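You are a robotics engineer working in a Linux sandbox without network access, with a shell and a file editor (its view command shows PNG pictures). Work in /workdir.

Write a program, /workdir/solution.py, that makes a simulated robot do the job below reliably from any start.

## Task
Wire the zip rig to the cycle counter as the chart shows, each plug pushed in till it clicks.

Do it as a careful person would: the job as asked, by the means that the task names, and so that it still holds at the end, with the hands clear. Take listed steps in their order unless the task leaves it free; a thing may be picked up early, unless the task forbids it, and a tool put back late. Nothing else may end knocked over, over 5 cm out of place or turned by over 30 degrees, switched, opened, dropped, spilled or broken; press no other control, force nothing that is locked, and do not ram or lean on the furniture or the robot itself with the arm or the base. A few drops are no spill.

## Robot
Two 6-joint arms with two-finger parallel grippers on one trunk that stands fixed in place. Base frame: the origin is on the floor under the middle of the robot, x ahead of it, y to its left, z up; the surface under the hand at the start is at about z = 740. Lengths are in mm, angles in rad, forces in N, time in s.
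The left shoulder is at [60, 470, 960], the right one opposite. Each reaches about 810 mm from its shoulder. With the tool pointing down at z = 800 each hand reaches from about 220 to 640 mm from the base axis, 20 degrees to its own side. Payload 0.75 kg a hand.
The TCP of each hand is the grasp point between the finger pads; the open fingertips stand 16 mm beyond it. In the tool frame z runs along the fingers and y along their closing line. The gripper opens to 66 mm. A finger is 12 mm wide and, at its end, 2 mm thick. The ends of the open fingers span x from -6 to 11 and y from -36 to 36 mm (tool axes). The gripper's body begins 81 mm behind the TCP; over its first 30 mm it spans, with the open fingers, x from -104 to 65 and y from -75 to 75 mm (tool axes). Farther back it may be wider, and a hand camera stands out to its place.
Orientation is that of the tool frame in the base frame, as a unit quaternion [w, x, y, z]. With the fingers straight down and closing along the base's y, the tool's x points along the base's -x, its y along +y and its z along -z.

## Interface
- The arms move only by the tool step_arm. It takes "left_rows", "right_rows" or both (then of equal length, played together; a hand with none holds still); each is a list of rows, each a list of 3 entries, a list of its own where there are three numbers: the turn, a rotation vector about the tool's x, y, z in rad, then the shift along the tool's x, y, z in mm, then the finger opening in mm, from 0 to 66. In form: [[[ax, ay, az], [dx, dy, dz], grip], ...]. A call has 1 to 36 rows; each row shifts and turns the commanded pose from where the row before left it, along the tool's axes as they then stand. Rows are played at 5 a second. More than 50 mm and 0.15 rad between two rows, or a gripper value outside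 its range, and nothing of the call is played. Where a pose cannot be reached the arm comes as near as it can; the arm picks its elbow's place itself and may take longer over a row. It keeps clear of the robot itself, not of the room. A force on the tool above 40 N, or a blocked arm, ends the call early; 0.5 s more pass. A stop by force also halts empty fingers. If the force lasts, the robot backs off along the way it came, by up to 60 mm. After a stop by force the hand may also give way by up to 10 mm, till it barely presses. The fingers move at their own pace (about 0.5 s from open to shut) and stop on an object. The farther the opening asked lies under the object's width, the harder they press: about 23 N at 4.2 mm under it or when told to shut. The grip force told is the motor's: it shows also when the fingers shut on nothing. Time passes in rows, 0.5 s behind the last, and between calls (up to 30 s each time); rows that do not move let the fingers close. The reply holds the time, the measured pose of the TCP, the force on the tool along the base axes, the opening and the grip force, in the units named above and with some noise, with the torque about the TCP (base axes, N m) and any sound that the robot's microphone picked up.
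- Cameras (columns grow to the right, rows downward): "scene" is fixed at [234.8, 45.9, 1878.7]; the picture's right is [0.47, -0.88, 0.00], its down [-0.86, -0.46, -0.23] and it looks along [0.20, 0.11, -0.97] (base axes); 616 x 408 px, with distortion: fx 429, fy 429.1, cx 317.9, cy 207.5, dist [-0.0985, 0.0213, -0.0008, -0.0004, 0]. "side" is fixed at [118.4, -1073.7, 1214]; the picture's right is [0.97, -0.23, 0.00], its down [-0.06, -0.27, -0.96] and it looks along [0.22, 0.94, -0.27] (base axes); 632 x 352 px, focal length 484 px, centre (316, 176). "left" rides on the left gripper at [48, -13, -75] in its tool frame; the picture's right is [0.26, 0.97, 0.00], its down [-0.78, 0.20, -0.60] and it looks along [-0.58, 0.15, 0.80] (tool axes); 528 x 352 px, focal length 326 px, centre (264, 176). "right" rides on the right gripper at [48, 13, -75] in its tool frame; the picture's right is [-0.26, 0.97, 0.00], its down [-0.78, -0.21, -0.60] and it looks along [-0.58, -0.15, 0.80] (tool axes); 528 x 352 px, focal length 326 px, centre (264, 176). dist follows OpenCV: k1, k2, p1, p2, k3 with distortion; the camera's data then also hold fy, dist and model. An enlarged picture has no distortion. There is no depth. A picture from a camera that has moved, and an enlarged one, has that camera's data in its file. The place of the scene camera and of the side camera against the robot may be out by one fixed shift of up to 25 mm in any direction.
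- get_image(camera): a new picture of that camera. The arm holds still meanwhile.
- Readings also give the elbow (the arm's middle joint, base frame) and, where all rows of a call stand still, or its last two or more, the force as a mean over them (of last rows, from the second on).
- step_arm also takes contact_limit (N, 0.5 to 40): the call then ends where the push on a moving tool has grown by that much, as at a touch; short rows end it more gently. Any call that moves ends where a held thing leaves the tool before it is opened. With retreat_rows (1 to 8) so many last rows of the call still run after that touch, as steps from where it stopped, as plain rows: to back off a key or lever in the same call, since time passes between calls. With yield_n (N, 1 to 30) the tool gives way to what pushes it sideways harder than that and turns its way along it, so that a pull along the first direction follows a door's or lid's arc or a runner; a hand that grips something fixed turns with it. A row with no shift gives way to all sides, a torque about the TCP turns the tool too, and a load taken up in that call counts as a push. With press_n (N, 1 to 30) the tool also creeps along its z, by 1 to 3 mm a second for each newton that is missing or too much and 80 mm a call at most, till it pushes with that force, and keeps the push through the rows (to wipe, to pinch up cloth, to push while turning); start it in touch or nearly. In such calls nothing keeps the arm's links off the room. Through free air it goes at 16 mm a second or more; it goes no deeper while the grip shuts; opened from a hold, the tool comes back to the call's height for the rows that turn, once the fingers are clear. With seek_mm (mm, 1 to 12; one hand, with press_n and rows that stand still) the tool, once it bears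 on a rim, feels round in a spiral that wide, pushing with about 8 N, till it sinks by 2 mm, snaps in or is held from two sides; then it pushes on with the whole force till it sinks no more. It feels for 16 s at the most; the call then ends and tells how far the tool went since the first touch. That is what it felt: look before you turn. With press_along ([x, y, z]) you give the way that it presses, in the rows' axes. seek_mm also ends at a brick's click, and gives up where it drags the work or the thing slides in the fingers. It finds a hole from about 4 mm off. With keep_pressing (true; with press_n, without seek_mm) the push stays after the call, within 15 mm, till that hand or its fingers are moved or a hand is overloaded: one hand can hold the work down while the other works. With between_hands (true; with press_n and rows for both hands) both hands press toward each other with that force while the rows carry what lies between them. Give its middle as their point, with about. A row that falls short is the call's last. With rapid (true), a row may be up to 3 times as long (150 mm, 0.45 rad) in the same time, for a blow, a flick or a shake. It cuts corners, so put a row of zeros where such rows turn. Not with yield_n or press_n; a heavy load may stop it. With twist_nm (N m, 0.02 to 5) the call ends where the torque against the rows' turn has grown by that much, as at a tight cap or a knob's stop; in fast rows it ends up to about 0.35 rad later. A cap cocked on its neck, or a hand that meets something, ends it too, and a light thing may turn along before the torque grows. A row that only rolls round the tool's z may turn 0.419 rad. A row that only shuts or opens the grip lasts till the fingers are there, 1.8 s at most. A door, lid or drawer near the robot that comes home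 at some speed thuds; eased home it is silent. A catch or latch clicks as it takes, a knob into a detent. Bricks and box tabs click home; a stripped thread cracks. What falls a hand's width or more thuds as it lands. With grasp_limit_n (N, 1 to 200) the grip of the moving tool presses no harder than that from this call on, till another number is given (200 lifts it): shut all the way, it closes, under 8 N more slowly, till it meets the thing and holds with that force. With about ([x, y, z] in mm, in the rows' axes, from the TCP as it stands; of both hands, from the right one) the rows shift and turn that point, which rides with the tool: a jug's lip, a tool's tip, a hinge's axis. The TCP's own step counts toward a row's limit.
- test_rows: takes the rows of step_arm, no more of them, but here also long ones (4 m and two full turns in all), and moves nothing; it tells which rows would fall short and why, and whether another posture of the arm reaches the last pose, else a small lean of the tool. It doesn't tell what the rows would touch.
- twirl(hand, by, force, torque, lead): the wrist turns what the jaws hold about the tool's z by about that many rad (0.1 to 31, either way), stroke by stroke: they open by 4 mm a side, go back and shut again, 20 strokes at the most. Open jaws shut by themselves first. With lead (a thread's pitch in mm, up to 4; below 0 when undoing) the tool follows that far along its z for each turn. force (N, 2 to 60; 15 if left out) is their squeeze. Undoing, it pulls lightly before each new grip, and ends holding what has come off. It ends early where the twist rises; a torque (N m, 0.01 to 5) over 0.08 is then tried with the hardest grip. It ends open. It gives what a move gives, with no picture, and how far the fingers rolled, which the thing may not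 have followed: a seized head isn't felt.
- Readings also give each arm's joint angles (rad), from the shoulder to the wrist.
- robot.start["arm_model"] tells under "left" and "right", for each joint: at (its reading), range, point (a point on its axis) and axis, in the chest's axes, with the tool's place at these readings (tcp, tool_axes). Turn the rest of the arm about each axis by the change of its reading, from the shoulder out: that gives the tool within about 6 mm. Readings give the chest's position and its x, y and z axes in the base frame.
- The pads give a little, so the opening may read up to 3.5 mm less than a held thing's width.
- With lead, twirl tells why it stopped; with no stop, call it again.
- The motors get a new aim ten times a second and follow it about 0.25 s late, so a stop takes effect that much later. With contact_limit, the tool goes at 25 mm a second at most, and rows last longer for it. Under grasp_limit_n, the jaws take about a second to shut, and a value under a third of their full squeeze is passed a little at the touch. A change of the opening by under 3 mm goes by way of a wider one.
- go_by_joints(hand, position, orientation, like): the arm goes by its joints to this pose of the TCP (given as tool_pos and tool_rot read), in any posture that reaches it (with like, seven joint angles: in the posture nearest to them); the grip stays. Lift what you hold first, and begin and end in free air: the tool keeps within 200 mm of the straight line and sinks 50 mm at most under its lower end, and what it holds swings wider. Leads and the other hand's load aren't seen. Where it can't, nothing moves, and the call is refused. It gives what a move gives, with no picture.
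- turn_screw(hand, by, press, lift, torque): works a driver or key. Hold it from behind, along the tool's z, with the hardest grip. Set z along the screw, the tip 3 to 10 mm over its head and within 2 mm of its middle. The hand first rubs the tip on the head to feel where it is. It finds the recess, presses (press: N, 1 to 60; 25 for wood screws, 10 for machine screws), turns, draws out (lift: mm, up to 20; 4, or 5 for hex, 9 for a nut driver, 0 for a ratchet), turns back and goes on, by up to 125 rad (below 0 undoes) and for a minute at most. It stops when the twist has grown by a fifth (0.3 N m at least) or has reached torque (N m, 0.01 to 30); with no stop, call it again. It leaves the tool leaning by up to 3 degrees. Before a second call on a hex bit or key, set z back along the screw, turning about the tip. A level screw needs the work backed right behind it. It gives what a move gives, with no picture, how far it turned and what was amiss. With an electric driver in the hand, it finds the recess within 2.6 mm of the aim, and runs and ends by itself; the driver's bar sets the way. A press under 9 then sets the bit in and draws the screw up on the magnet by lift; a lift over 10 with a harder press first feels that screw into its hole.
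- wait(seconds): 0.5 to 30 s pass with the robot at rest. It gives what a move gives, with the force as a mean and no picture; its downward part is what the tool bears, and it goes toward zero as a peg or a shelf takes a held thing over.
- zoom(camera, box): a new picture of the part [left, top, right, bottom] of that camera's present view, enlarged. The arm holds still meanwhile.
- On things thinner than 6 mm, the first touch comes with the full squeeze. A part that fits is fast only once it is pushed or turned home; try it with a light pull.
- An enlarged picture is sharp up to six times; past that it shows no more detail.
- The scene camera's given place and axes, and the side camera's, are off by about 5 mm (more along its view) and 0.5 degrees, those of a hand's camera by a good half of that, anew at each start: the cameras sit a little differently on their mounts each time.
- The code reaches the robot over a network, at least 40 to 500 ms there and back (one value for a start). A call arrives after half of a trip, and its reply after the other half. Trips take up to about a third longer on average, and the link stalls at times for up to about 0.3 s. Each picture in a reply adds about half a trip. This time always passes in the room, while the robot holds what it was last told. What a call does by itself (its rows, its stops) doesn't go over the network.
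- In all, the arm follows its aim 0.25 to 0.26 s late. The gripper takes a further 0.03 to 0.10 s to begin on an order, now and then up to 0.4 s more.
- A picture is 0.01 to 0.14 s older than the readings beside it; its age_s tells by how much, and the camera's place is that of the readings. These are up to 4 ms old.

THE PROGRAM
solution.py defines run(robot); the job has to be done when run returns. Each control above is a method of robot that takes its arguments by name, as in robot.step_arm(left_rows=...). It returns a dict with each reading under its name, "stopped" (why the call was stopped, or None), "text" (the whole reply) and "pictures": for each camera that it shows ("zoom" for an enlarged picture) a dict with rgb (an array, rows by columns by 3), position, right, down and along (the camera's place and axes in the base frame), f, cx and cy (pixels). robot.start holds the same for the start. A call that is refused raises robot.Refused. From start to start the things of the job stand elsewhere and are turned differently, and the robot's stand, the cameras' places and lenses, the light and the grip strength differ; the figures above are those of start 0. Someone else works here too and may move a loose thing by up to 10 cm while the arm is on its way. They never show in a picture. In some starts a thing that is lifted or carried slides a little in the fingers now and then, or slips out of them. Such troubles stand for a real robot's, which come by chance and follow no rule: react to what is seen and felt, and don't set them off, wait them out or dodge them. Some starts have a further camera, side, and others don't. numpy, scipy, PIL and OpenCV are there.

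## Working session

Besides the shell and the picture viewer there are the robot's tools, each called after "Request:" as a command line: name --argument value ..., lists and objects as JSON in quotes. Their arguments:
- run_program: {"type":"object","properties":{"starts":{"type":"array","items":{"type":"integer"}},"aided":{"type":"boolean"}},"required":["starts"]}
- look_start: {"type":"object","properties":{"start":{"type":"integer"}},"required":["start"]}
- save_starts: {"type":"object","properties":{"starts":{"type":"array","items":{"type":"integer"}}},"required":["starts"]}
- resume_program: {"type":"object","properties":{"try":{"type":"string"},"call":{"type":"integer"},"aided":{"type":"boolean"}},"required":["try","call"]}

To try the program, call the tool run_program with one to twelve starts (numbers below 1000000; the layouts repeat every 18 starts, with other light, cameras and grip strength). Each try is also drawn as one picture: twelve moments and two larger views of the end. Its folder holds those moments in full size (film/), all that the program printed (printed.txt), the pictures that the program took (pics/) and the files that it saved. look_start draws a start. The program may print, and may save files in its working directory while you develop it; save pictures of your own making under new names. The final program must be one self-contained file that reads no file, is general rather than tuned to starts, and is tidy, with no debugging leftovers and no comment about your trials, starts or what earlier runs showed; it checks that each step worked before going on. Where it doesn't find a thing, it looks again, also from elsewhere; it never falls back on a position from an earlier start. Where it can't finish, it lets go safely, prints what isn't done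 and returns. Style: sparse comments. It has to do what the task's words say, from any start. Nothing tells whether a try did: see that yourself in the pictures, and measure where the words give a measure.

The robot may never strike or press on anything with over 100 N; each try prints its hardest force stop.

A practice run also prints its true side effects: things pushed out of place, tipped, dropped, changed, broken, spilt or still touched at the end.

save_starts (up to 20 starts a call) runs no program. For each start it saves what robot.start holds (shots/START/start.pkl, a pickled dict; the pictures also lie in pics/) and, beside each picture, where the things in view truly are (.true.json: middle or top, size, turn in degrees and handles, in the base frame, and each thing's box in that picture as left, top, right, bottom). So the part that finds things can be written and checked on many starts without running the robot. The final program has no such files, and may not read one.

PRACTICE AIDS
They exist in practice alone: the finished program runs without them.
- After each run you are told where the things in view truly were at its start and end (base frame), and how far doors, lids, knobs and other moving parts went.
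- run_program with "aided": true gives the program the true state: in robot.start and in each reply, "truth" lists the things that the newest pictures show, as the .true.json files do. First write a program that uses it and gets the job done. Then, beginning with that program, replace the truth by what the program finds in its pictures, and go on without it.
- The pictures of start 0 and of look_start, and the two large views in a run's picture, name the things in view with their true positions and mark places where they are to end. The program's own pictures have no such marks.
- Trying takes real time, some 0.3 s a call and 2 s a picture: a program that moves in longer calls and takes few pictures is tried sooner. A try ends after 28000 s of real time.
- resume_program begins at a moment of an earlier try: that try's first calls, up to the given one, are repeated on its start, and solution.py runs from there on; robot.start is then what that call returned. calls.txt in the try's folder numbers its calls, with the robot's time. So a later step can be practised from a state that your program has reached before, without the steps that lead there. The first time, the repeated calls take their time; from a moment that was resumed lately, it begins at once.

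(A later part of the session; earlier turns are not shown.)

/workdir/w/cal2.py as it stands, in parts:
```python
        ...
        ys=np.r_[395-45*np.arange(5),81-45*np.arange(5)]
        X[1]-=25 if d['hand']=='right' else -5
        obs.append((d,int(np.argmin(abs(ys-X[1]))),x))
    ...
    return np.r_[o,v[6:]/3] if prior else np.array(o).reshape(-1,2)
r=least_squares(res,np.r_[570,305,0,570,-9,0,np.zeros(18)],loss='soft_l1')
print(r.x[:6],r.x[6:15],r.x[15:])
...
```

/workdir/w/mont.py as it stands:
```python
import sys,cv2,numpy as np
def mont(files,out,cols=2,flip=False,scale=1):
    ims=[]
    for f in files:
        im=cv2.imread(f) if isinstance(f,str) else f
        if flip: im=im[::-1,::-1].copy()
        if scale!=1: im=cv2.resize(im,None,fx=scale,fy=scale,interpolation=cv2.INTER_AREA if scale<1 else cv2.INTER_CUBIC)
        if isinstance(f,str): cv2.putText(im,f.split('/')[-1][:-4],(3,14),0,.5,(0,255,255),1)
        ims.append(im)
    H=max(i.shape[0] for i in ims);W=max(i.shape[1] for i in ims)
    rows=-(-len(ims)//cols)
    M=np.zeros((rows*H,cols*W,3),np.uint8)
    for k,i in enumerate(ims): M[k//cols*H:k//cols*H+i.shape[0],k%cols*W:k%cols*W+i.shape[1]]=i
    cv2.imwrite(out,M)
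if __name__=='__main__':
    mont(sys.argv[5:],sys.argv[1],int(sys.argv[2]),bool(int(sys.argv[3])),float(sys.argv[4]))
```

```bash
cd /workdir; sed -i -e "s/X\[1\]-=25 if d\['hand'\]=='right' else -5/pass/" -e "s/395-45/437-45/;s/81-45/122-45/;s/570,305,0,570,-9,0/575,345,0,575,30,0/" w/cal2.py; python3 w/cal2.py | sed -n '10,70p' | awk 'NR==1 || NR%2==0'
```

```text
[569.37 334.43   0.04 568.34  24.81  -0.28] [ 1.53  0.44 -0.66 -4.05  0.34  0.23 -0.2  -0.64  0.57] [-0.46  0.04 -0.1   1.13  0.31  0.8   0.49  0.93  1.28]
((400, 300, 900), (0, 30, 0)) l 3 [-0.16 -0.  ]
((400, 300, 900), (0, 30, 0)) l 2 [-0.02 -0.06]
((400, 300, 900), (0, 30, 0)) l 1 [ 0.1  -0.09]
((480, 300, 820), (0, 30, 0)) l 3 [-0.36 -0.01]
((480, 300, 820), (0, 30, 0)) l 2 [-0.03  0.05]
((500, 380, 790), (0, 30, 0)) l 1 [0.01 0.75]
((500, 300, 790), (0, 30, 0)) l 4 [-0.02 -0.2 ]
((500, 220, 790), (0, 30, 0)) l 4 [-0.11  0.38]
((500, 80, 790), (0, 30, -10)) l 7 [-0.03 -0.18]
((500, 0, 790), (0, 30, -25)) l 7 [ 0.06 -0.02]
((500, 0, 790), (0, 30, -25)) l 9 [-0.2  -0.06]
((500, 80, 790), (0, 30, -10)) l 7 [0.23 0.27]
((500, 220, 790), (0, 30, 0)) l 4 [-0.23  0.04]
((500, 300, 790), (0, 30, 0)) l 4 [ 0.28 -0.68]
((400, 300, 900), (0, 30, 0)) l 3 [-0.02  0.12]
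((400, 300, 900), (0, 30, 0)) l 2 [0.13 0.09]
((400, 300, 900), (0, 30, 0)) l 4 [ 0.19 -0.  ]
((400, 300, 900), (0, 30, 0)) l 1 [ 0.19 -0.1 ]
((400, -80, 900), (0, 30, 10)) r 6 [ 0.65 -1.23]
((400, -80, 900), (0, 30, 10)) r 9 [ 0.39 -0.57]
((480, -80, 820), (0, 30, 10)) r 9 [-0.11  0.  ]
((500, 0, 790), (0, 30, 25)) r 8 [-0.19  0.33]
((500, 0, 790), (0, 30, 25)) r 7 [-0.11 -0.04]
((500, -90, 790), (0, 30, 10)) r 9 [-0.4   0.16]
((400, -80, 900), (0, 30, 10)) r 8 [ 0.41 -0.32]
((400, -80, 900), (0, 30, 10)) r 9 [ 0.52 -0.21]
((400, -80, 900), (0, 30, 10)) r 8 [ 0.45 -0.43]
```

```bash
cd /workdir; cat > dev/base1.py <<'EOF'
import numpy as np, pickle, cv2, time
from scipy.spatial.transform import Rotation as Rot
np.set_printoptions(precision=1,suppress=True,linewidth=170)
def quat(q): return Rot.from_quat([q[1],q[2],q[3],q[0]]).as_matrix()
def rv(v): return cv2.Rodrigues(np.asarray(v,float))[0]
def logr(R): return Rot.from_matrix(R).as_rotvec()
DOWN=np.diag([-1.,1,-1])
J=[0,1,3,4,5,6]
def orient(yaw,tilt=0,roll=0):
    d=np.radians
    return rv([0,0,d(yaw)])@rv([d(roll),0,0])@rv([0,-d(tilt),0])@DOWN
class Arm:
    def __init__(s,robot,name,dq=None):
        s.robot=robot;s.name=name
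        m=robot.start['arm_model'][name]
        s.at=np.array(m['at'])[J];s.ax=np.array(m['axis'])[J];s.ax/=np.linalg.norm(s.ax,axis=1)[:,None];s.pt=np.array(m['point'])[J]+[0,0,960.]
        s.tcp=np.array(m['tcp'])+[0,0,960.];u,_,v=np.linalg.svd(np.array(m['tool_axes']).T);s.ta=u@v
        s.dq=np.zeros(6) if dq is None else np.radians(dq)
        s.read(robot.start);s.cp=s.rp.copy();s.cR=s.rR.copy();s.grip=66;s.log=[]
    def fk(s,q,jac=False):
        R=np.eye(3);t=np.zeros(3);A=[];P=[]
        for a,c,d in zip(s.ax,s.pt,q-s.at):
            A.append(R@a);P.append(t+R@c)
            Rj=rv(a*d);t=t+R@(c-Rj@c);R=R@Rj
        p=t+R@s.tcp
        if jac: A=np.array(A);return p,R@s.ta,np.vstack([np.cross(A,p-np.array(P)).T,A.T])
        return p,R@s.ta
    def ik(s,p,R,q=None):
        q=(s.q if q is None else q).copy()
        for _ in range(40):
            p0,R0,Jm=s.fk(q,True);e=np.r_[p-p0,200*logr(R@R0.T)];Jm[3:]*=200
            if np.linalg.norm(e)<.01: break
            d=np.linalg.solve(Jm.T@Jm+np.eye(6)*25,Jm.T@e);q+=d*min(1,.4/abs(d).max())
        return q
    def true(s,p,R,q):
        p0,R0=s.fk(q);p1,R1=s.fk(q+s.dq);return p+p1-p0,R1@R0.T@R
    def read(s,r):
        n=s.name
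        s.r=r;s.rp=np.array(r[n+'_tool_pos']);s.rR=quat(r[n+'_tool_rot']);s.w=r[n+'_width'];s.F=np.array(r[n+'_ft_force']);s.q=np.array(r[n+'_joint angles'])[J]
        s.p,s.R=s.true(s.rp,s.rR,s.q)
    def to_read(s,p,R):
        return s.fk(s.ik(np.array(p,float),R)-s.dq)
    def rows(s,p,R,step=30,turn=.12,n=None):
        w=logr(s.cR.T@R);d=np.array(p)-s.cp
        n=n or max(1,int(np.ceil(max(np.linalg.norm(d)/step,np.linalg.norm(w)/turn))))
        return [[(w/n).tolist(),((s.cR@rv(w*k/n)).T@d/n).tolist(),s.grip] for k in range(n)]
    def raw(s,p,R=None,grip=None,step=30,hold=0,n=None,**kw):
        R=s.cR if R is None else R
        if grip is not None: s.grip=grip
        rows=s.rows(p,R,step,n=n)+[[[0,0,0],[0,0,0],s.grip]]*hold
        q0=s.q
        for i in range(0,len(rows),36):
            r=s.robot.step_arm(**{s.name+'_rows':rows[i:i+36]},**kw);s.read(r)
            if r['stopped']:
                print('STOP',r['stopped']);s.cp=s.rp.copy();s.cR=s.rR.copy();return r
        s.cp=np.array(p,float);s.cR=R
        s.log.append((q0,s.ik(s.cp,s.cR),s.ik(s.rp,s.rR),s.F,hold,len(rows)))
        return r
    def move(s,p,R,**kw):
        return s.raw(*s.to_read(p,R),**kw)
    def fine(s,p,R,tol=.7,n=5,**kw):
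        s.move(p,R,**kw)
        for k in range(n):
            e=np.array(p)-s.p;w=logr(R@s.R.T)
            print('   fine',e,np.degrees(w),s.F)
            if np.linalg.norm(e)<tol: break
            s.raw(s.cp+e,rv(w)@s.cR)
    def test(s,p,R):
        return s.robot.test_rows(**{s.name+'_rows':s.rows(p,R,n=1)})['text']
    def pic(s): return s.robot.get_image(camera=s.name)
    def err(s): return np.r_[s.rp-s.cp,np.degrees(logr(s.rR@s.cR.T))]
def extra(r):
    return [l for l in r['text'].split('\n') if not l.startswith(('left_','right_','chest','time_s','left joints','right joints'))]
def plugs(r,c): return [(t['centre'],t['yaw'],t['tilt']) for t in r['truth'] if t['name']==c+' plug']
EOF
cat > dev/e3.py <<'EOF'
def run(robot):
    L=Arm(robot,'left',[1.53,.44,-.66,-4.05,.34,.23]);R=Arm(robot,'right')
    out=[]
    def shot(a,tag,box=None):
        r=a.pic() if box is None else robot.zoom(camera=a.name,box=box)
        out.append(dict(tag=tag,hand=a.name,pic=list(r['pictures'].values())[0],q=a.q,p=a.p,R=a.R,truth=r.get('truth'),w=a.w))
        print(tag,a.name,a.p,'err',a.err(),'F',a.F,'w',a.w,plugs(r,'red')[:1])
        return r
    R.move([330,-250,1000],orient(0))
    def lim(o,y=400,z=757):
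        lo,hi=150,270
        for _ in range(5):
            m=(lo+hi)/2
            if 'every' in L.test((m,y,z),orient(*o)): hi=m
            else: lo=m
        return hi
    L.move((380,400,900),orient(90),grip=26)
    for t in (0,20):
        print('tilt',t,[(l,lim((90,t,l))) for l in (0,15,25,35)])
    yaw=99;d=np.array([np.cos(np.radians(yaw)),np.sin(np.radians(yaw)),0]);c=np.array([402,390,747.])-10*d
    G=orient(yaw,30);p=c-G@[2,0,9]
    L.fine(p+[0,0,30],G);shot(L,'pre')
    L.fine(p+[0,0,10],G);shot(L,'pre')
    r=L.raw(L.cp-[0,0,30],step=4,contact_limit=5);print(r['text']);print(L.p,p)
    shot(L,'down')
    r=L.raw(L.cp,grip=0);print(extra(r),L.w,r['left_grasp_force'],L.p,L.F)
    shot(L,'shut')
    L.move(p+[0,0,40],G);shot(L,'up');shot(L,'z',[130,40,400,220])
    S=np.array([569.4,334.4+90,780]);I=orient(0,30)
    L.fine(S-[70,0,0]-I@[2,0,9],I);shot(L,'before');shot(L,'z',[130,60,400,240])
    L.fine(S-[52,0,0]-I@[2,0,9],I);shot(L,'before');shot(L,'z',[130,60,400,240])
    pickle.dump((out,L.log),open('e3.pkl','wb'))
EOF
cat dev/base1.py dev/e3.py > solution.py
```

```text
(no output)
```

Request:
run_program --starts '[0]' --aided true

```text
start 0: the program ran to its end; ended at 54 s after 79 calls; force stops 0; side effects: zr red lead a is still touched; picture: runs/005_start0/film.png
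truly, at the start (base frame, mm): red lead middle [449.0, 62.0, 744.0]; red plug middle [402.0, 390.0, 747.0], turned 9.0 degrees; red plug middle [505.0, -265.0, 747.0], turned -171.0 degrees; yellow lead middle [342.0, 285.0, 743.0]; yellow plug middle [388.0, 615.0, 747.0], turned -8.0 degrees; yellow plug middle [298.0, -45.0, 747.0], turned 173.0 degrees; green lead middle [455.0, 216.0, 743.0]; green plug middle [451.0, 545.0, 747.0], turned 3.0 degrees; green plug middle [432.0, -114.0, 747.0], turned -174.0 degrees; white lead middle [303.0, 101.0, 743.0]; white plug middle [258.0, 430.0, 747.0], turned 8.0 degrees; white plug middle [349.0, -229.0, 747.0], turned -172.0 degrees; orange lead middle [508.0, 246.0, 743.0]; orange plug middle [529.0, 578.0, 747.0], turned -4.0 degrees; orange plug middle [522.0, -85.0, 747.0], turned -171.0 degrees
truly, at the end (base frame, mm): red lead middle [442.0, 162.0, 749.0]; red plug middle [528.0, 425.0, 778.0], turned -89.0 degrees; red plug middle [486.0, -165.0, 747.0], turned -168.0 degrees; yellow lead middle [342.0, 285.0, 743.0]; yellow plug middle [298.0, -45.0, 747.0], turned 173.0 degrees; green lead middle [455.0, 216.0, 743.0]; green plug middle [432.0, -114.0, 747.0], turned -175.0 degrees; white lead middle [303.0, 101.0, 743.0]; white plug middle [258.0, 430.0, 747.0], turned 8.0 degrees; white plug middle [349.0, -229.0, 747.0], turned -172.0 degrees; orange lead middle [508.0, 246.0, 743.0]; orange plug middle [529.0, 578.0, 747.0], turned -4.0 degrees; orange plug middle [522.0, -85.0, 747.0], turned -171.0 degrees
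_ft_force: [-1.4, 1.5, -0.2]
left_torque: [-0.05, -0.15, -0.03]
left_width: 26.2
left_grasp_force: 0.1
left_joint angles: [0.461, 0.616, 0.0, 1.869, -0.405, 1.045, 2.531]
left_elbow: [258.7, 372.3, 1167.2]
right_tool_pos: [329.4, -251.3, 999.2]
right_tool_rot: [-0.001, 0.001, 1.0, 0.004]
right_ft_force: [3.8, 3.9, 1.9]
right_torque: [-0.09, 0.08, -0.06]
right_width: 65.9
right_grasp_force: 0.1
right_joint angles: [0.677, -0.023, 0.0, 1.803, 0.009, 1.358, 0.677]
right_elbow: [102.0, -435.2, 1261.8]
left joints allow a turn about the tool's z of: [5.585, -0.524]
chest position: [-0.1, 0.1, 959.8]
chest axes: [[1.0, 0.0, 0.0], [0.0, 1.0, 0.0], [0.0, 0.0, 1.0]]
stopped in row 4 (left hand): the force on the tool changed by as much as was asked; the commanded pose now lies on the row's line, as far along as the tool got
[402.9 378.1 758.9] [404.  377.4 755.8]
down left [402.9 378.1 758.9] err [0. 0. 0. 0. 0. 0.] F [-1.4  1.5 -0.2] w 26.2 [([402.0, 390.0, 747.0], 9.0, 90)]
[] 12.8 23.5 [402.2 378.6 759.6] [-5.9  3.1  1.5]
shut left [402.2 378.6 759.6] err [-0.8  0.4  0.7  0.2  0.3  0.2] F [-5.9  3.1  1.5] w 12.8 [([398.0, 389.0, 747.0], 11.0, 90)]
up left [402.3 377.7 790.8] err [-1.7  0.2 -4.9  0.3  0.9  0.3] F [ 5.  -2.5 -5.4] w 12.8 [([399.0, 388.0, 779.0], 10.0, 90)]
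z left [402.3 377.7 790.8] err [-1.7  0.2 -4.9  0.3  0.9  0.3] F [ 5.  -2.5 -5.4] w 12.8 [([399.0, 388.0, 779.0], 10.0, 90)]
   fine [5.9 5.7 2. ] [-0.3 -1.   0.7] [-4.1  0.1  1.5]
   fine [-0.  -0.5 -0.7] [ 0.7  0.2 -0.4] [-4.5  1.4  3.9]
   fine [-1.3 -3.1 -1.5] [-0.1  0.3 -0.4] [-5.7  1.9  4.9]
   fine [-1.3 -0.8 -0.7] [-0.4  0.2  0.1] [-6.   2.5  5.2]
   fine [-0.7 -0.1 -0.1] [ 0.2 -0.2 -0.3] [-4.9  0.6  2.3]
before left [497.8 423.6 789.3] err [-1.3 -1.9  1.5 -0.2  0.3  0.4] F [-1.4 -0.8  1.4] w 12.8 [([509.0, 422.0, 778.0], -89.0, 90)]
z left [497.8 423.6 789.3] err [-1.3 -1.9  1.5 -0.2  0.3  0.4] F [-1.4 -0.8  1.4] w 12.8 [([509.0, 422.0, 778.0], -89.0, 90)]
   fine [4.8 2.3 0.7] [-0.1 -0.6  0. ] [-7.3  2.7  2.9]
   fine [ 1.   3.4 -0.5] [-0.  -0.3  0.5] [-7.1  0.   2.8]
   fine [-0.6  0.9 -0.3] [0.2 0.  0.1] [-7.2  1.7  5.2]
   fine [-1.9 -1.3  0. ] [-0.   0.4 -0.3] [-6.8  2.2  4.6]
   fine [-1.  -0.2  0.7] [ 0.3 -0.1 -0.1] [-1.8 -0.6 -0.7]
before left [516.8 425.8 788.7] err [-0.3 -3.7 -0.7 -0.3  0.2  0.1] F [3.8 0.2 0.4] w 12.8 [([528.0, 425.0, 778.0], -89.0, 90)]
z left [516.8 425.8 788.7] err [-0.3 -3.7 -0.7 -0.3  0.2  0.1] F [3.8 0.2 0.4] w 12.8 [([528.0, 425.0, 778.0], -89.0, 90)]
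```

```bash
cd /workdir; head -22 runs/005_start0/printed.txt; tail -25 runs/005_start0/calls.txt | tr '\n' ';'; python3 w/mont.py w/m.png 3 1 1 $(ls runs/005_start0/pics/*.png | grep -v 000_ | tail -9)
```

```text
tilt 0 [(0, 247.5), (15, 213.75), (25, 195.0), (35, 191.25)]
tilt 20 [(0, 247.5), (15, 210.0), (25, 195.0), (35, 191.25)]
   fine [-1.5 -0.7 -2.8] [ 0.3 -0.1 -0.1] [-8.   3.3  2.6]
   fine [-1.5 -0.2 -0.6] [-0.1 -0.  -0.3] [-4.4  2.7  3.5]
   fine [-2.4  0.5  0. ] [ 0.1  0.3 -0.2] [1.2 0.5 3.2]
   fine [0.1 0.7 1.4] [ 0.   0.2 -0. ] [ 4.5 -2.4  0.7]
   fine [1.  0.3 2. ] [-0.   0.1 -0. ] [ 6.  -2.1 -1.2]
pre left [402.6 377.5 784.1] err [ 2.8 -0.4 -1.7 -0.2 -0.3  0.3] F [ 1.6 -1.8 -3. ] w 26.2 [([402.0, 390.0, 747.0], 9.0, 90)]
   fine [ 0.2  0.6 -2.5] [-0.  -0.1  0.4] [-6.5  2.6  3.5]
   fine [-0.6  1.4 -0.1] [0.2 0.1 0.3] [-6.1  3.1  3.4]
   fine [-1.  -0.6 -0.1] [ 0.2  0.1 -0.2] [-5.   2.4  2.3]
   fine [-1.3 -1.3 -0.4] [-0.1  0.3 -0.3] [-1.8  1.5  1.9]
   fine [-1.2 -1.3 -0.2] [-0.1  0.3 -0.3] [-1.9  2.1  3.2]
pre left [404.8 378.1 765.6] err [ 4.7  1.8  3.2 -0.2 -0.7  0.5] F [-1.2  1.7  3.5] w 26.2 [([402.0, 390.0, 747.0], 9.0, 90)]
STOP stopped in row 4 (left hand): the force on the tool changed by as much as was asked; the commanded pose now lies on the row's line, as far along as the tool got
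time_s: 32.5
left_tool_pos: [394.6, 380.0, 756.5]
left_tool_rot: [-0.137, 0.759, -0.605, -0.201]
left_ft_force: [-1.4, 1.5, -0.2]
left_torque: [-0.05, -0.15, -0.03]
left_width: 26.2
left_grasp_force: 0.1
55 30.5 s step_arm;56 30.8 s get_image;57 32.5 s step_arm;58 32.8 s get_image;59 34.1 s step_arm;60 34.4 s get_image;61 35.7 s step_arm;62 36.0 s get_image;63 36.4 s zoom;64 40.4 s step_arm;65 41.4 s step_arm;66 42.4 s step_arm;67 43.4 s step_arm;68 44.3 s step_arm;69 45.5 s step_arm;70 45.7 s get_image;71 46.1 s zoom;72 47.4 s step_arm;73 48.6 s step_arm;74 49.6 s step_arm;75 50.8 s step_arm;76 51.8 s step_arm;77 52.8 s step_arm;78 53.1 s get_image;79 53.5 s zoom;
```

View /workdir/w/m.png

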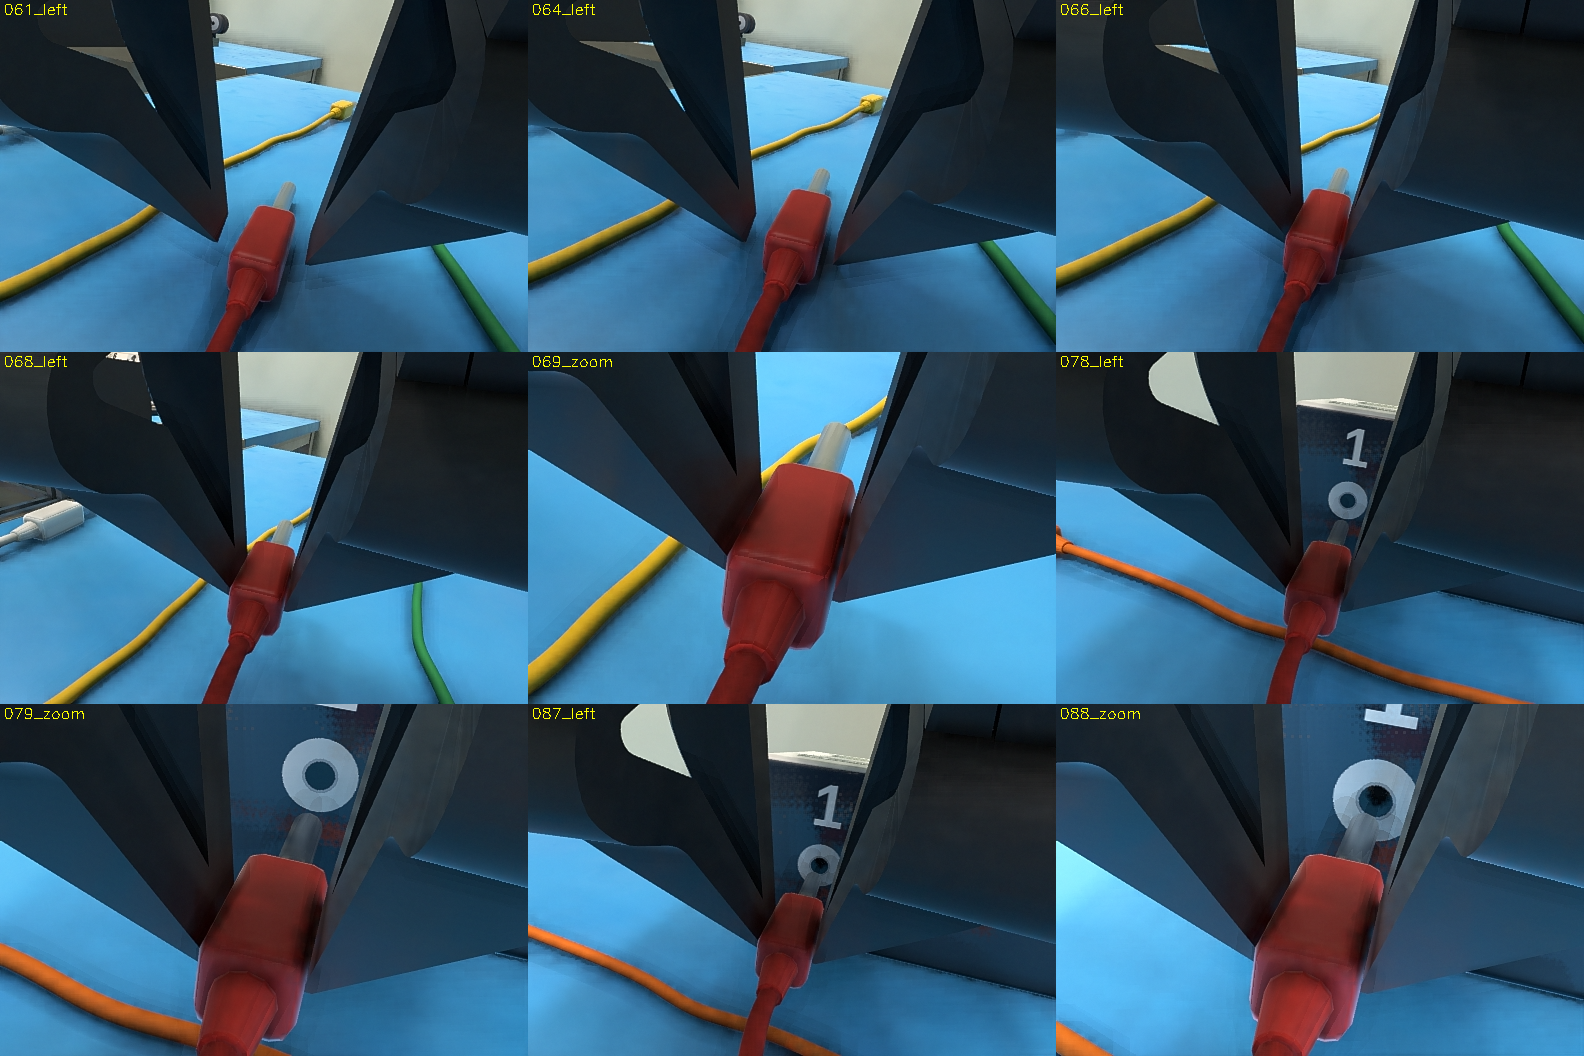

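```bash
cd /workdir; python3 -c "
import pickle,numpy as np
np.set_printoptions(precision=1,suppress=True,linewidth=170)
o,log=pickle.load(open('runs/005_start0/e3.pkl','rb'))
for q0,qc,qm,F,h,n in log: print(n,(qm-q0)*1000,'lag',(qc-qm)*1000,F)
"
cat > dev/e4.py <<'EOF'
def run(robot):
    print(list(robot.start))
    ax=[-np.cos(np.radians(30)),0,np.sin(np.radians(30))]
    Z=[[0,0,0],[0,0,0],0]
    def show(r): print(extra(r),r['time_s'],r['left_tool_pos'],r['left_tool_rot'],r['left_ft_force'],r['left_width'])
    show(robot.start)
    r=robot.step_arm(left_rows=[Z]*5,press_n=15,seek_mm=5,press_along=ax);show(r)
    r=robot.zoom(camera='left',box=[130,60,400,240]);print(plugs(r,'red'))
    r=robot.step_arm(left_rows=[Z]*5,press_n=20,press_along=ax);show(r)
    r=robot.zoom(camera='left',box=[130,60,400,240]);print(plugs(r,'red'))
EOF
cat dev/base1.py dev/e4.py > solution.py
```

```text
14 [-259.6  -38.9  510.4   71.5 -509.6 1323.4] lag [-9.   7.4  8.4 -0.1 -2.5  1.1] [ 1.1 -1.7  5.1]
5 [ 258.8  512.7 -213.  -459.3   88.4  712. ] lag [ 6.1  6.1  4.1 -6.3 -4.9 12.9] [-8.   3.3  2.6]
1 [ 3.3  8.2 -3.4 -5.3  0.2 11.1] lag [  8.8   3.6  11.5  -7.4 -11.4  13.5] [-4.4  2.7  3.5]
1 [ 1.2 -0.3  0.  -2.5 -4.1  4.3] lag [ 10.5   0.8  18.3  -6.3 -10.7  10.7] [1.2 0.5 3.2]
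1 [ 2.9 -0.7  8.2  0.  -3.7  3.6] lag [ 8.4 -1.4 16.8 -5.1 -5.3  5.1] [ 4.5 -2.4  0.7]
1 [ 0.2 -0.2  3.  -0.4 -1.7  1.8] lag [ 6.2 -4.3 12.9 -3.4  1.2 -1.4] [ 6.  -2.1 -1.2]
1 [ 0.6 -0.4  1.4 -1.5  3.4 -3.2] lag [ 3.4 -7.1  8.4 -0.7  4.7 -2.9] [ 1.6 -1.8 -3. ]
1 [ -0.1  40.7  -6.7  -9.2 -34.   15.1] lag [-2.   6.3 -0.7 -0.8 -5.2  7.3] [-6.5  2.6  3.5]
1 [ 0.3  6.8 -2.1 -0.4 -5.8  5. ] lag [-4.6  6.5  1.2 -1.3 -4.3  9. ] [-6.1  3.1  3.4]
1 [-6.2 -0.9  0.6  1.   0.3  1.4] lag [-0.6  7.3  2.2 -3.5 -2.  10.1] [-5.   2.4  2.3]
1 [-0.3  0.1  0.1 -5.1  2.8  5.8] lag [ 2.6  7.4  3.7  0.3 -2.   5. ] [-1.8  1.5  1.9]
1 [-0.2  0.4  0.5 -1.2  0.2  2.2] lag [ 5.8  7.3  4.5  4.4 -1.  -0.7] [-1.9  2.1  3.2]
1 [-1.  -0.1 -2.   5.5  2.6 -4.6] lag [ 9.7  5.8  7.8  1.8 -2.3 -0.6] [-1.2  1.7  3.5]
1 [-0.7 -0.7  0.5  2.5  7.9 -1.4] lag [ 0.6 -0.1  1.9 -3.2 -8.   0.8] [-5.9  3.1  1.5]
2 [  0.1 -75.8  -1.5  22.1  71.4 -42.4] lag [  0.8 -17.7   7.1  -6.2  -5.7   2. ] [ 5.  -2.5 -5.4]
15 [ -336.   -141.4   298.4  -283.7 -1024.2 -1641.4] lag [-17.2   3.2  -8.5 -47.7 -12.6  45.9] [-4.1  0.1  1.5]
1 [-23.8   0.3  -5.5  -9.4 -25.2  15.5] lag [-11.1   6.4 -12.3 -92.2  -2.9  83.1] [-4.5  1.4  3.9]
1 [ -1.    0.1  -3.6 -91.3  10.2  84.2] lag [ -5.3   9.  -11.6 -59.2  -4.2  50.2] [-5.7  1.9  4.9]
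1 [  7.2   3.3  -1.7 -18.1   1.5  14.3] lag [-5.8  8.3 -8.7 -4.8 -7.3  0.7] [-6.   2.5  5.2]
1 [ -1.    1.   -1.7  96.5   0.3 -87.4] lag [ -5.1   7.2  -4.1 -43.9 -10.9  33.7] [-4.9  0.6  2.3]
1 [ 0.6  0.7 -0.8  1.1 -4.6 -5.4] lag [ -6.    6.3  -0.3 -68.6 -11.4  56.7] [-1.4 -0.8  1.4]
1 [   1.4   28.7  -56.8  206.8   33.7 -208.5] lag [ -8.3   6.3 -11.4   7.3  -6.7 -13.4] [-7.3  2.7  2.9]
1 [  0.    4.7 -13.6  57.1   3.4 -64.7] lag [-15.1   8.9 -10.3 -31.3 -13.8  27.4] [-7.1  0.   2.8]
1 [-7.2  1.3 -2.2  0.  -7.5  0.4] lag [-14.7   8.9  -8.8 -74.9 -12.4  71. ] [-7.2  1.7  5.2]
1 [ -2.2   3.3  -1.  -81.6  -3.5  82. ] lag [-12.5   5.7  -5.9 -36.2  -8.   30.1] [-6.8  2.2  4.6]
1 [ -0.9  -0.2  -0.8  89.9   2.2 -91. ] lag [ -9.6   1.8  -1.1 -78.7  -6.9  70.6] [-1.8 -0.6 -0.7]
1 [   0.5    0.     0.1 -102.    -1.9  103.5] lag [ -8.1  -2.2   2.8 -23.   -4.1  12.7] [3.8 0.2 0.4]
```

Request:
resume_program --try "005_start0" --call 77 --aided true

```text
start 0: the program ran to its end; ended at 61 s after 4 calls; force stops 0; side effects: zr red lead a is still touched; picture: runs/006_start0/film.png
truly, at the start (base frame, mm): red lead middle [449.0, 62.0, 744.0]; red plug middle [402.0, 390.0, 747.0], turned 9.0 degrees; red plug middle [505.0, -265.0, 747.0], turned -171.0 degrees; yellow lead middle [342.0, 285.0, 743.0]; yellow plug middle [388.0, 615.0, 747.0], turned -8.0 degrees; yellow plug middle [298.0, -45.0, 747.0], turned 173.0 degrees; green lead middle [455.0, 216.0, 743.0]; green plug middle [451.0, 545.0, 747.0], turned 3.0 degrees; green plug middle [432.0, -114.0, 747.0], turned -174.0 degrees; white lead middle [303.0, 101.0, 743.0]; white plug middle [258.0, 430.0, 747.0], turned 8.0 degrees; white plug middle [349.0, -229.0, 747.0],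 turned -172.0 degrees; orange lead middle [508.0, 246.0, 743.0]; orange plug middle [529.0, 578.0, 747.0], turned -4.0 degrees; orange plug middle [522.0, -85.0, 747.0], turned -171.0 degrees
truly, at the end (base frame, mm): red lead middle [451.0, 165.0, 748.0]; red plug middle [555.0, 425.0, 778.0], turned -90.0 degrees; red plug middle [486.0, -161.0, 747.0], turned -168.0 degrees; yellow lead middle [342.0, 285.0, 743.0]; yellow plug middle [388.0, 615.0, 747.0], turned -8.0 degrees; yellow plug middle [298.0, -45.0, 747.0], turned 173.0 degrees; green lead middle [455.0, 216.0, 743.0]; green plug middle [451.0, 545.0, 747.0], turned 3.0 degrees; green plug middle [432.0, -114.0, 747.0], turned -175.0 degrees; white lead middle [303.0, 101.0, 743.0]; white plug middle [258.0, 430.0, 747.0], turned 8.0 degrees; white plug middle [349.0, -229.0, 747.0], turned -172.0 degrees; orange lead middle [508.0, 246.0, 743.0]; orange plug middle [529.0, 578.0, 747.0], turned -4.0 degrees; orange plug middle [522.0, -85.0, 747.0], turned -171.0 degrees
['stopped', 'text', 'time_s', 'left_tool_pos', 'left_tool_rot', 'left_ft_force', 'left_torque', 'left_width', 'left_grasp_force', 'left_joint angles', 'left_elbow', 'right_tool_pos', 'right_tool_rot', 'right_ft_force', 'right_torque', 'right_width', 'right_grasp_force', 'right_joint angles', 'right_elbow', "left joints allow a turn about the tool's z of", 'chest position', 'chest axes', 'truth', 'pictures', 'arm_model']
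[] 52.8 [514.1, 436.4, 789.2] [0.259, -0.046, 0.965, -0.008] [3.3, -0.2, -0.5] 13.0
['the left tool went since the first touch: [16.2, 0.7, 0.7]', 'stopped in row 5 (left hand): it sank and bears again, or is held from two sides; the commanded pose is now the measured one'] 58.4 [541.9, 435.4, 789.3] [0.238, -0.042, 0.97, -0.012] [0.7, -0.7, 3.1] 12.9
[([554.0, 425.0, 778.0], -89.0, 93), ([486.0, -161.0, 747.0], -168.0, 90)]
[] 60.6 [545.1, 434.8, 786.4] [0.224, -0.042, 0.974, -0.009] [-32.9, 2.3, 15.0] 12.9
[([555.0, 425.0, 778.0], -90.0, 95), ([486.0, -161.0, 747.0], -168.0, 90)]
```

```bash
cd /workdir; ls runs/006_start0/ runs/006_start0/pics; python3 w/mont.py w/m.png 2 1 1 $(ls runs/006_start0/pics/*zoom.png | tail -2)
```

```text
runs/006_start0/:
calls.txt
film
film.png
pics
printed.txt
solution.py

runs/006_start0/pics:
090_zoom.json
090_zoom.png
092_zoom.json
092_zoom.png
```

View /workdir/w/m.png

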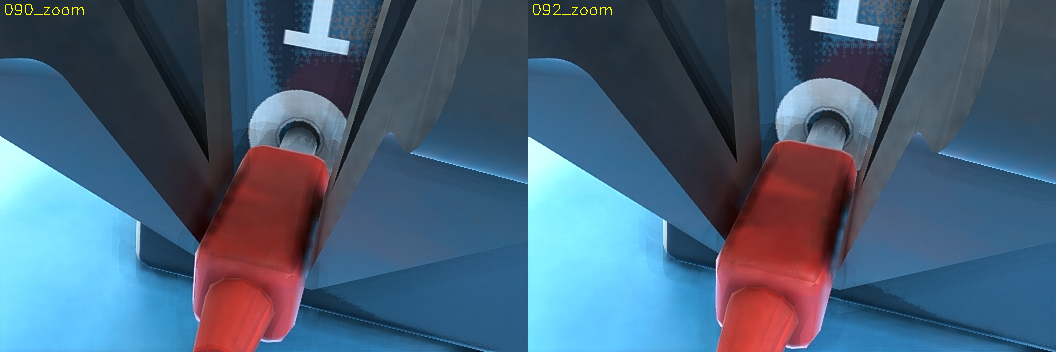

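```bash
cd /workdir; cat > dev/e5.py <<'EOF'
def run(robot):
    out=[]
    for a,sg in ((Arm(robot,'left'),1),(Arm(robot,'right'),-1)):
        for pos in ((330,330,900),(480,150,950)):
            a.raw((pos[0],sg*pos[1],pos[2]),orient(0,0))
            q=a.ik(a.cp,a.cR)
            seq=[np.eye(6)[j]*s*.06 for j in range(6) for s in (1,-1)]+[np.ones(6)*s*.05 for s in (1,-1,1)]+[np.ones(6)*s*.006 for s in (1,1,-1,-1,-1,-1,-1,-1,-1,1)]
            for d in seq:
                q=q+d;q0=a.q
                r=a.raw(*a.fk(q),hold=2)
                Jm=a.fk(a.q,True)[2]
                tau=Jm.T@np.r_[np.array(r[a.name+'_mean force'])/1000,r[a.name+'_torque']]
                out.append((a.name,pos,d,q,q0,a.q,tau))
        a.raw((300,sg*400,1000),orient(0,0))
    pickle.dump(out,open('e5.pkl','wb'))
EOF
cat dev/base1.py dev/e5.py > solution.py
```

```text
(no output)
```

Request:
run_program --starts '[0,1,2]' --aided true

```text
start 0: the program ran to its end; ended at 159 s after 106 calls; force stops 0; side effects: none; picture: runs/007_start0/film.png
truly, at the start (base frame, mm): red lead middle [449.0, 62.0, 744.0]; red plug middle [402.0, 390.0, 747.0], turned 9.0 degrees; red plug middle [505.0, -265.0, 747.0], turned -171.0 degrees; yellow lead middle [342.0, 285.0, 743.0]; yellow plug middle [388.0, 615.0, 747.0], turned -8.0 degrees; yellow plug middle [298.0, -45.0, 747.0], turned 173.0 degrees; green lead middle [455.0, 216.0, 743.0]; green plug middle [451.0, 545.0, 747.0], turned 3.0 degrees; green plug middle [432.0, -114.0, 747.0], turned -174.0 degrees; white lead middle [303.0, 101.0, 743.0]; white plug middle [258.0, 430.0, 747.0], turned 8.0 degrees; white plug middle [349.0, -229.0, 747.0], turned -172.0 degrees; orange lead middle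 [508.0, 246.0, 743.0]; orange plug middle [529.0, 578.0, 747.0], turned -4.0 degrees; orange plug middle [522.0, -85.0, 747.0], turned -171.0 degrees
truly, at the end (base frame, mm): red lead middle [449.0, 62.0, 744.0]; red plug middle [402.0, 390.0, 747.0], turned 9.0 degrees; red plug middle [505.0, -265.0, 747.0], turned -171.0 degrees; yellow lead middle [342.0, 285.0, 743.0]; yellow plug middle [388.0, 615.0, 747.0], turned -8.0 degrees; yellow plug middle [298.0, -45.0, 747.0], turned 173.0 degrees; green lead middle [455.0, 216.0, 743.0]; green plug middle [451.0, 545.0, 747.0], turned 3.0 degrees; green plug middle [432.0, -114.0, 747.0], turned -174.0 degrees; white lead middle [303.0, 101.0, 743.0]; white plug middle [258.0, 430.0, 747.0], turned 8.0 degrees; white plug middle [349.0, -229.0, 747.0], turned -172.0 degrees; orange lead middle [508.0, 246.0, 743.0]; orange plug middle [529.0, 578.0, 747.0], turned -4.0 degrees; orange plug middle [522.0, -85.0, 747.0], turned -171.0 degrees

start 1: the program ran to its end; ended at 136 s after 106 calls; force stops 0; side effects: none; picture: runs/007_start1/film.png
truly, at the start (base frame, mm): red lead middle [341.0, 56.0, 743.0]; red plug middle [354.0, 389.0, 747.0], turned -8.0 degrees; red plug middle [325.0, -276.0, 747.0], turned 177.0 degrees; yellow lead middle [212.0, -29.0, 743.0]; yellow plug middle [198.0, 303.0, 747.0], turned 3.0 degrees; yellow plug middle [227.0, -362.0, 747.0], turned -177.0 degrees; green lead middle [446.0, 42.0, 743.0]; green plug middle [492.0, 372.0, 747.0], turned -8.0 degrees; green plug middle [400.0, -288.0, 747.0], turned 172.0 degrees; white lead middle [318.0, 119.0, 744.0]; white plug middle [393.0, 438.0, 747.0], turned -6.0 degrees; white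 plug middle [268.0, -207.0, 747.0], turned 169.0 degrees; orange lead middle [379.0, -49.0, 743.0]; orange plug middle [409.0, 283.0, 747.0], turned -5.0 degrees; orange plug middle [350.0, -380.0, 747.0], turned 175.0 degrees
truly, at the end (base frame, mm): red lead middle [341.0, 56.0, 743.0]; red plug middle [354.0, 389.0, 747.0], turned -8.0 degrees; red plug middle [325.0, -276.0, 747.0], turned 177.0 degrees; yellow lead middle [212.0, -29.0, 743.0]; yellow plug middle [198.0, 303.0, 747.0], turned 3.0 degrees; yellow plug middle [227.0, -362.0, 747.0], turned -177.0 degrees; green lead middle [446.0, 42.0, 743.0]; green plug middle [492.0, 372.0, 747.0], turned -8.0 degrees; green plug middle [400.0, -288.0, 747.0], turned 172.0 degrees; white lead middle [318.0, 119.0, 744.0]; white plug middle [393.0, 438.0, 747.0], turned -6.0 degrees; white plug middle [268.0, -207.0, 747.0], turned 169.0 degrees; orange lead middle [379.0, -49.0, 743.0]; orange plug middle [409.0, 283.0, 747.0], turned -5.0 degrees; orange plug middle [350.0, -380.0, 747.0], turned 175.0 degrees

start 2: the program ran to its end; ended at 141 s after 106 calls; force stops 0; side effects: none; picture: runs/007_start2/film.png
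truly, at the start (base frame, mm): red lead middle [333.0, 153.0, 743.0]; red plug middle [323.0, 483.0, 747.0], turned 2.0 degrees; red plug middle [339.0, -174.0, 747.0], turned 166.0 degrees; yellow lead middle [236.0, 162.0, 743.0]; yellow plug middle [229.0, 495.0, 747.0], turned 1.0 degrees; yellow plug middle [244.0, -171.0, 747.0], turned -179.0 degrees; green lead middle [473.0, 77.0, 743.0]; green plug middle [469.0, 409.0, 747.0], turned 0.0 degrees; green plug middle [475.0, -257.0, 747.0], turned -179.0 degrees; white lead middle [282.0, 65.0, 743.0]; white plug middle [308.0, 397.0, 747.0], turned -4.0 degrees; white plug middle [256.0, -267.0, 747.0], turned 176.0 degrees; orange lead middle [351.0, 135.0, 744.0]; orange plug middle [423.0, 455.0, 747.0], turned -6.0 degrees; orange plug middle [298.0, -183.0, 747.0], turned -173.0 degrees
truly, at the end (base frame, mm): red lead middle [333.0, 153.0, 743.0]; red plug middle [323.0, 483.0, 747.0], turned 2.0 degrees; red plug middle [339.0, -174.0, 747.0], turned 166.0 degrees; yellow lead middle [236.0, 162.0, 743.0]; yellow plug middle [229.0, 495.0, 747.0], turned 1.0 degrees; yellow plug middle [244.0, -171.0, 747.0], turned -179.0 degrees; green lead middle [473.0, 77.0, 743.0]; green plug middle [469.0, 409.0, 747.0], turned 0.0 degrees; green plug middle [475.0, -257.0, 747.0], turned -179.0 degrees; white lead middle [282.0, 65.0, 743.0]; white plug middle [308.0, 397.0, 747.0], turned -4.0 degrees; white plug middle [256.0, -267.0, 747.0], turned 176.0 degrees; orange lead middle [351.0, 135.0, 744.0]; orange plug middle [423.0, 455.0, 747.0], turned -6.0 degrees; orange plug middle [298.0, -183.0, 747.0], turned -173.0 degrees
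```

```bash
cd /workdir; python3 -c "
import pickle,glob,numpy as np
np.set_printoptions(precision=1,suppress=True,linewidth=170)
for f in sorted(glob.glob('runs/*/e5.pkl')):
    o=pickle.load(open(f,'rb'));print(f)
    for b in range(4):
        s=o[b*25:b*25+25]
        lag=np.array([x[3]-x[5] for x in s]);tau=np.array([x[6] for x in s])
        fit=np.array([np.polyfit(lag[:,j],-tau[:,j],1) for j in range(6)])
        print(s[0][0],s[0][1],'K',fit[:,0],'b',fit[:,1]*100,'+',np.array([lag[2*j,j] for j in range(6)])*1000,'-',np.array([lag[2*j+1,j] for j in range(6)])*1000)
    if 'start0' in f:
        for x in o[:25]: print(x[2]*1000,(x[5]-x[4])*1000,(x[3]-x[5])*1000,x[6]*10)
"
```

```text
runs/007_start0/e5.pkl
left (330, 330, 900) K [ 30.6 118.1 156.9  58.  -77.8  10.2] b [ -5.1 -20.8   2.5 -22.9  28.   -2.1] + [ 2.3  9.3  8.9  2.3  5.9 15.2] - [-3.7 -7.7 -6.1 -1.7 -2.1 -7.8]
left (480, 150, 950) K [44.1 82.1 54.6 24.7 58.6 15. ] b [  -0.8   -4.8 -127.8  -19.7    9.6    0.4] + [ 1.  -2.   4.6  8.4 -9.5  5.1] - [ -5.  -28.   -2.4   3.4 -19.5  -5.9]
right (330, 330, 900) K [ 27.5 109.1 176.9  43.8  47.5  14.7] b [ -18.7 -105.7  167.9   63.9  -28.5  -23.3] + [ 11.4  14.4  -0.3 -11.4   8.2  22.2] - [  0.4  -0.6 -18.3 -18.4   7.2   9.2]
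right (480, 150, 950) K [ 50.   52.9 118.8  14.2  92.5  17.1] b [-16.5 -66.6  81.4  13.3 -23.4  -6.9] + [  2.1  16.2 -10.8  -9.4   7.8  12.2] - [  3.1 -10.8  -9.8  -9.4   1.8  -3.8]
[60.  0.  0.  0.  0.  0.] [60. -2.  4.  1. -4.  3.] [ 2.3 -5.7  7.9  2.3 -5.1 -0.8] [ -1.8   0.3 -17.9  -3.  -12.2  -1.4]
[-60.  -0.  -0.  -0.  -0.  -0.] [-54.   0.   0.   2.  -2.  -3.] [-3.7 -5.7  7.9  0.3 -3.1  2.2] [  2.1  -2.9 -20.5   2.1 -10.8   0.7]
[ 0. 60.  0.  0.  0.  0.] [ 0. 45.  2. -3. -3.  5.] [-3.7  9.3  5.9  3.3 -0.1 -2.8] [ 0.5 -8.5 -7.8  0.2 -1.5 -0.5]
[ -0. -60.  -0.  -0.  -0.  -0.] [ -2. -43.   0.   1.   3.  -4.] [-1.7 -7.7  5.9  2.3 -3.1  1.2] [  2.6   1.9 -18.1   2.  -13.4   0.5]
[ 0.  0. 60.  0.  0.  0.] [ 0. -4. 57.  0. -3.  0.] [-1.7 -3.7  8.9  2.3 -0.1  1.2] [  0.2  -1.8 -25.4   0.6 -14.2   0.7]
[ -0.  -0. -60.  -0.  -0.  -0.] [  0.   0. -45.   2.  -2.  -1.] [-1.7 -3.7 -6.1  0.3  1.9  2.2] [ 1.7 11.1 19.9  0.8  6.8 -0.4]
[ 0.  0.  0. 60.  0.  0.] [ 0.  0.  0. 58. -5.  0.] [-1.7 -3.7 -6.1  2.3  6.9  2.2] [ 3.6  7.4 13.1  1.2  3.8  0.2]
[ -0.  -0.  -0. -60.  -0.  -0.] [  0.   0.   0. -56.   5.   0.] [-1.7 -3.7 -6.1 -1.7  1.9  2.2] [ 1.3 11.1 16.9  1.6  3.8  0.2]
[ 0.  0.  0.  0. 60.  0.] [ 0.  0. -2. -5. 56.  0.] [-1.7 -3.7 -4.1  3.3  5.9  2.2] [ 0.   7.4  1.3  0.6 -4.7 -0. ]
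[ -0.  -0.  -0.  -0. -60.  -0.] [ -2.   0.   0.   3. -52.  -4.] [ 0.3 -3.7 -4.1  0.3 -2.1  6.2] [ 2.6  8.  -1.1  1.7 -4.5  0.7]
[ 0.  0.  0.  0.  0. 60.] [ 0.  0.  0.  0. -2. 51.] [ 0.3 -3.7 -4.1  0.3 -0.1 15.2] [ 3.7  7.2  0.   0.3 -3.  -1.5]
[ -0.  -0.  -0.  -0.  -0. -60.] [  0.  -1.   0.  -3.   0. -37.] [ 0.3 -2.7 -4.1  3.3 -0.1 -7.8] [-0.6  8.  12.2  1.8  3.8  1.6]
[50. 50. 50. 50. 50. 50.] [39. 34. 40. 45. 47. 35.] [11.3 13.3  5.9  8.3  2.9  7.2] [ -1.7  -9.1 -10.5  -2.8  -1.5  -1. ]
[-50. -50. -50. -50. -50. -50.] [-39. -27. -38. -44. -51. -42.] [ 0.3 -9.7 -6.1  2.3  3.9 -0.8] [ 1.5 16.5 14.9  2.7  1.9  1.3]
[50. 50. 50. 50. 50. 50.] [47. 34. 28. 44. 60. 49.] [ 3.3  6.3 15.9  8.3 -6.1  0.2] [ -1.4 -10.2 -12.5  -3.2  -2.9  -1.6]
[6. 6. 6. 6. 6. 6.] [ 6.  4. 10.  5.  0. 11.] [ 3.3  8.3 11.9  9.3 -0.1 -4.8] [ -1.9  -9.  -12.3  -3.2  -3.9  -1.5]
[6. 6. 6. 6. 6. 6.] [ 1.  7.  4. 11.  7.  1.] [ 8.3  7.3 13.9  4.3 -1.1  0.2] [ -2.4  -9.4 -11.   -1.3  -2.4   0.3]
[-6. -6. -6. -6. -6. -6.] [ 0.  2.  3. -6. -9.  0.] [ 2.3 -0.7  4.9  4.3  1.9 -5.8] [ -2.7  -3.6 -20.1   0.6  -9.9   0.9]
[-6. -6. -6. -6. -6. -6.] [-1. -2.  0. -1. -2. -8.] [-2.7 -4.7 -1.1 -0.7 -2.1 -3.8] [ 0.8  5.  -5.   2.9 -5.3  1.4]
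[-6. -6. -6. -6. -6. -6.] [-6. -5.  0. -9. -9. -4.] [-2.7 -5.7 -7.1  2.3  0.9 -5.8] [ 1.4 13.8 10.4  2.4 -0.5  0.8]
[-6. -6. -6. -6. -6. -6.] [ -3.  -4. -10.  -5.  -1.  -2.] [-5.7 -7.7 -3.1  1.3 -4.1 -9.8] [ 2.6 13.9 10.5  2.9 -0.5  1.1]
[-6. -6. -6. -6. -6. -6.] [ -5.  -9.   0.  -7. -11.  -8.] [-6.7 -4.7 -9.1  2.3  0.9 -7.8] [ 1.1 15.5 14.1  2.8  1.2  1.4]
[-6. -6. -6. -6. -6. -6.] [-7. -3. -9. -4. -3. -7.] [-5.7 -7.7 -6.1  0.3 -2.1 -6.8] [ 2.2 15.4 14.   3.5  1.2  1.6]
[-6. -6. -6. -6. -6. -6.] [ -6.  -9.  -3.  -7.  -9. -11.] [-5.7 -4.7 -9.1  1.3  0.9 -1.8] [ 2.4 14.5 11.   3.3  0.1  1.4]
[6. 6. 6. 6. 6. 6.] [0. 0. 0. 4. 5. 4.] [ 0.3  1.3 -3.1  3.3  1.9  0.2] [-0.8  4.2  4.2 -1.3 -0.2 -0.2]
runs/007_start1/e5.pkl
left (330, 330, 900) K [ 40.7 140.7 198.1  55.3  96.8  18.7] b [ -8.4 -12.8  10.3  52.7  22.6 -13.9] + [ 6.2  5.1  6.9 -5.6  1.2 17.3] - [ -6.8  -9.9  -6.1 -13.6  -6.8   2.3]
left (480, 150, 950) K [ 40.1  89.6 119.7  27.1 167.   17.7] b [  -5.9   44.8 -106.6   13.4  119.8   -1.1] + [ 4.   6.9  8.6 -4.5 -9.4  8.2] - [ -3.  -27.1   0.6  -9.5  -8.4  -3.8]
right (330, 330, 900) K [ 28.4 127.8 192.5  33.   73.4  16.5] b [  0.8 -40.5  43.1  31.9   3.2  -8.9] + [  2.3  12.4   1.7 -12.6   4.1  10.2] - [  0.3  -3.6 -11.3 -13.6  -2.9  -7.8]
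right (480, 150, 950) K [ 42.2  63.4 140.5  21.6  -8.1  15.1] b [ -7.7 -16.2 -54.3   9.9   1.4  -3.5] + [ 2.  11.4 10.8 -4.5 -1.9  7.2] - [  0.  -22.6   3.8  -9.5  -9.9  -2.8]
runs/007_start2/e5.pkl
left (330, 330, 900) K [ 29.7 138.9 159.   62.5  30.2  15.1] b [ -1.5  19.  -27.2   8.6  26.3  -3.8] + [-0.7  7.4  2.6 -4.5  1.3 12.3] - [ -8.7  -5.6  -9.4  -2.5  -6.7 -11.7]
left (480, 150, 950) K [ 39.2  90.   88.2  24.5 114.8  14.5] b [  -8.    65.4 -150.6   -2.   118.7   -5. ] + [  2.1  -2.7  -0.9   2.5 -13.1   5.2] - [  2.1 -26.7 -11.9   0.5 -20.1  -9.8]
right (330, 330, 900) K [ 35.4  82.3 187.2  28.3  65.3   9.9] b [-17.3 -62.3 152.3  53.4 -25.7 -17.1] + [  6.3  19.7  -2.1 -21.7   3.7  17.2] - [  2.3  -3.3  -9.1 -27.7   4.7   8.2]
right (480, 150, 950) K [ 46.   74.5  57.   18.  127.8  23.1] b [-17.6 -52.    3.8  20.5 -55.1 -10.9] + [  6.   19.5  -2.1 -12.6   4.8   5.1] - [  2.  -13.5 -21.1 -18.6  -3.2   1.1]
```

```bash
cd /workdir; cat > dev/e6.py <<'EOF'
def run(robot):
    L=Arm(robot,'left',[1.53,.44,-.66,-4.05,.34,.23]);L.grip=0
    p0=L.p.copy();R0=L.R.copy();a=np.array([1.,0,0])
    for k in range(22):
        w=logr(R0@L.R.T);e=p0-L.p;e-=a*(e@a)
        r=L.raw(L.cp+a*(3 if k<6 else 2.5)+.5*e,rv(.7*w)@L.cR)
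        t=plugs(L.pic(),'red')[:1] if k>5 and k%2==0 else ''
        print(k,L.p-p0,np.degrees(logr(L.R@R0.T)),L.F,L.w,extra(r),t)
        if r['stopped'] or 'click' in r['text']: break
    r=robot.zoom(camera='left',box=[130,60,400,240]);print(plugs(r,'red'))
EOF
cat dev/base1.py dev/e6.py > solution.py
```

```text
(no output)
```

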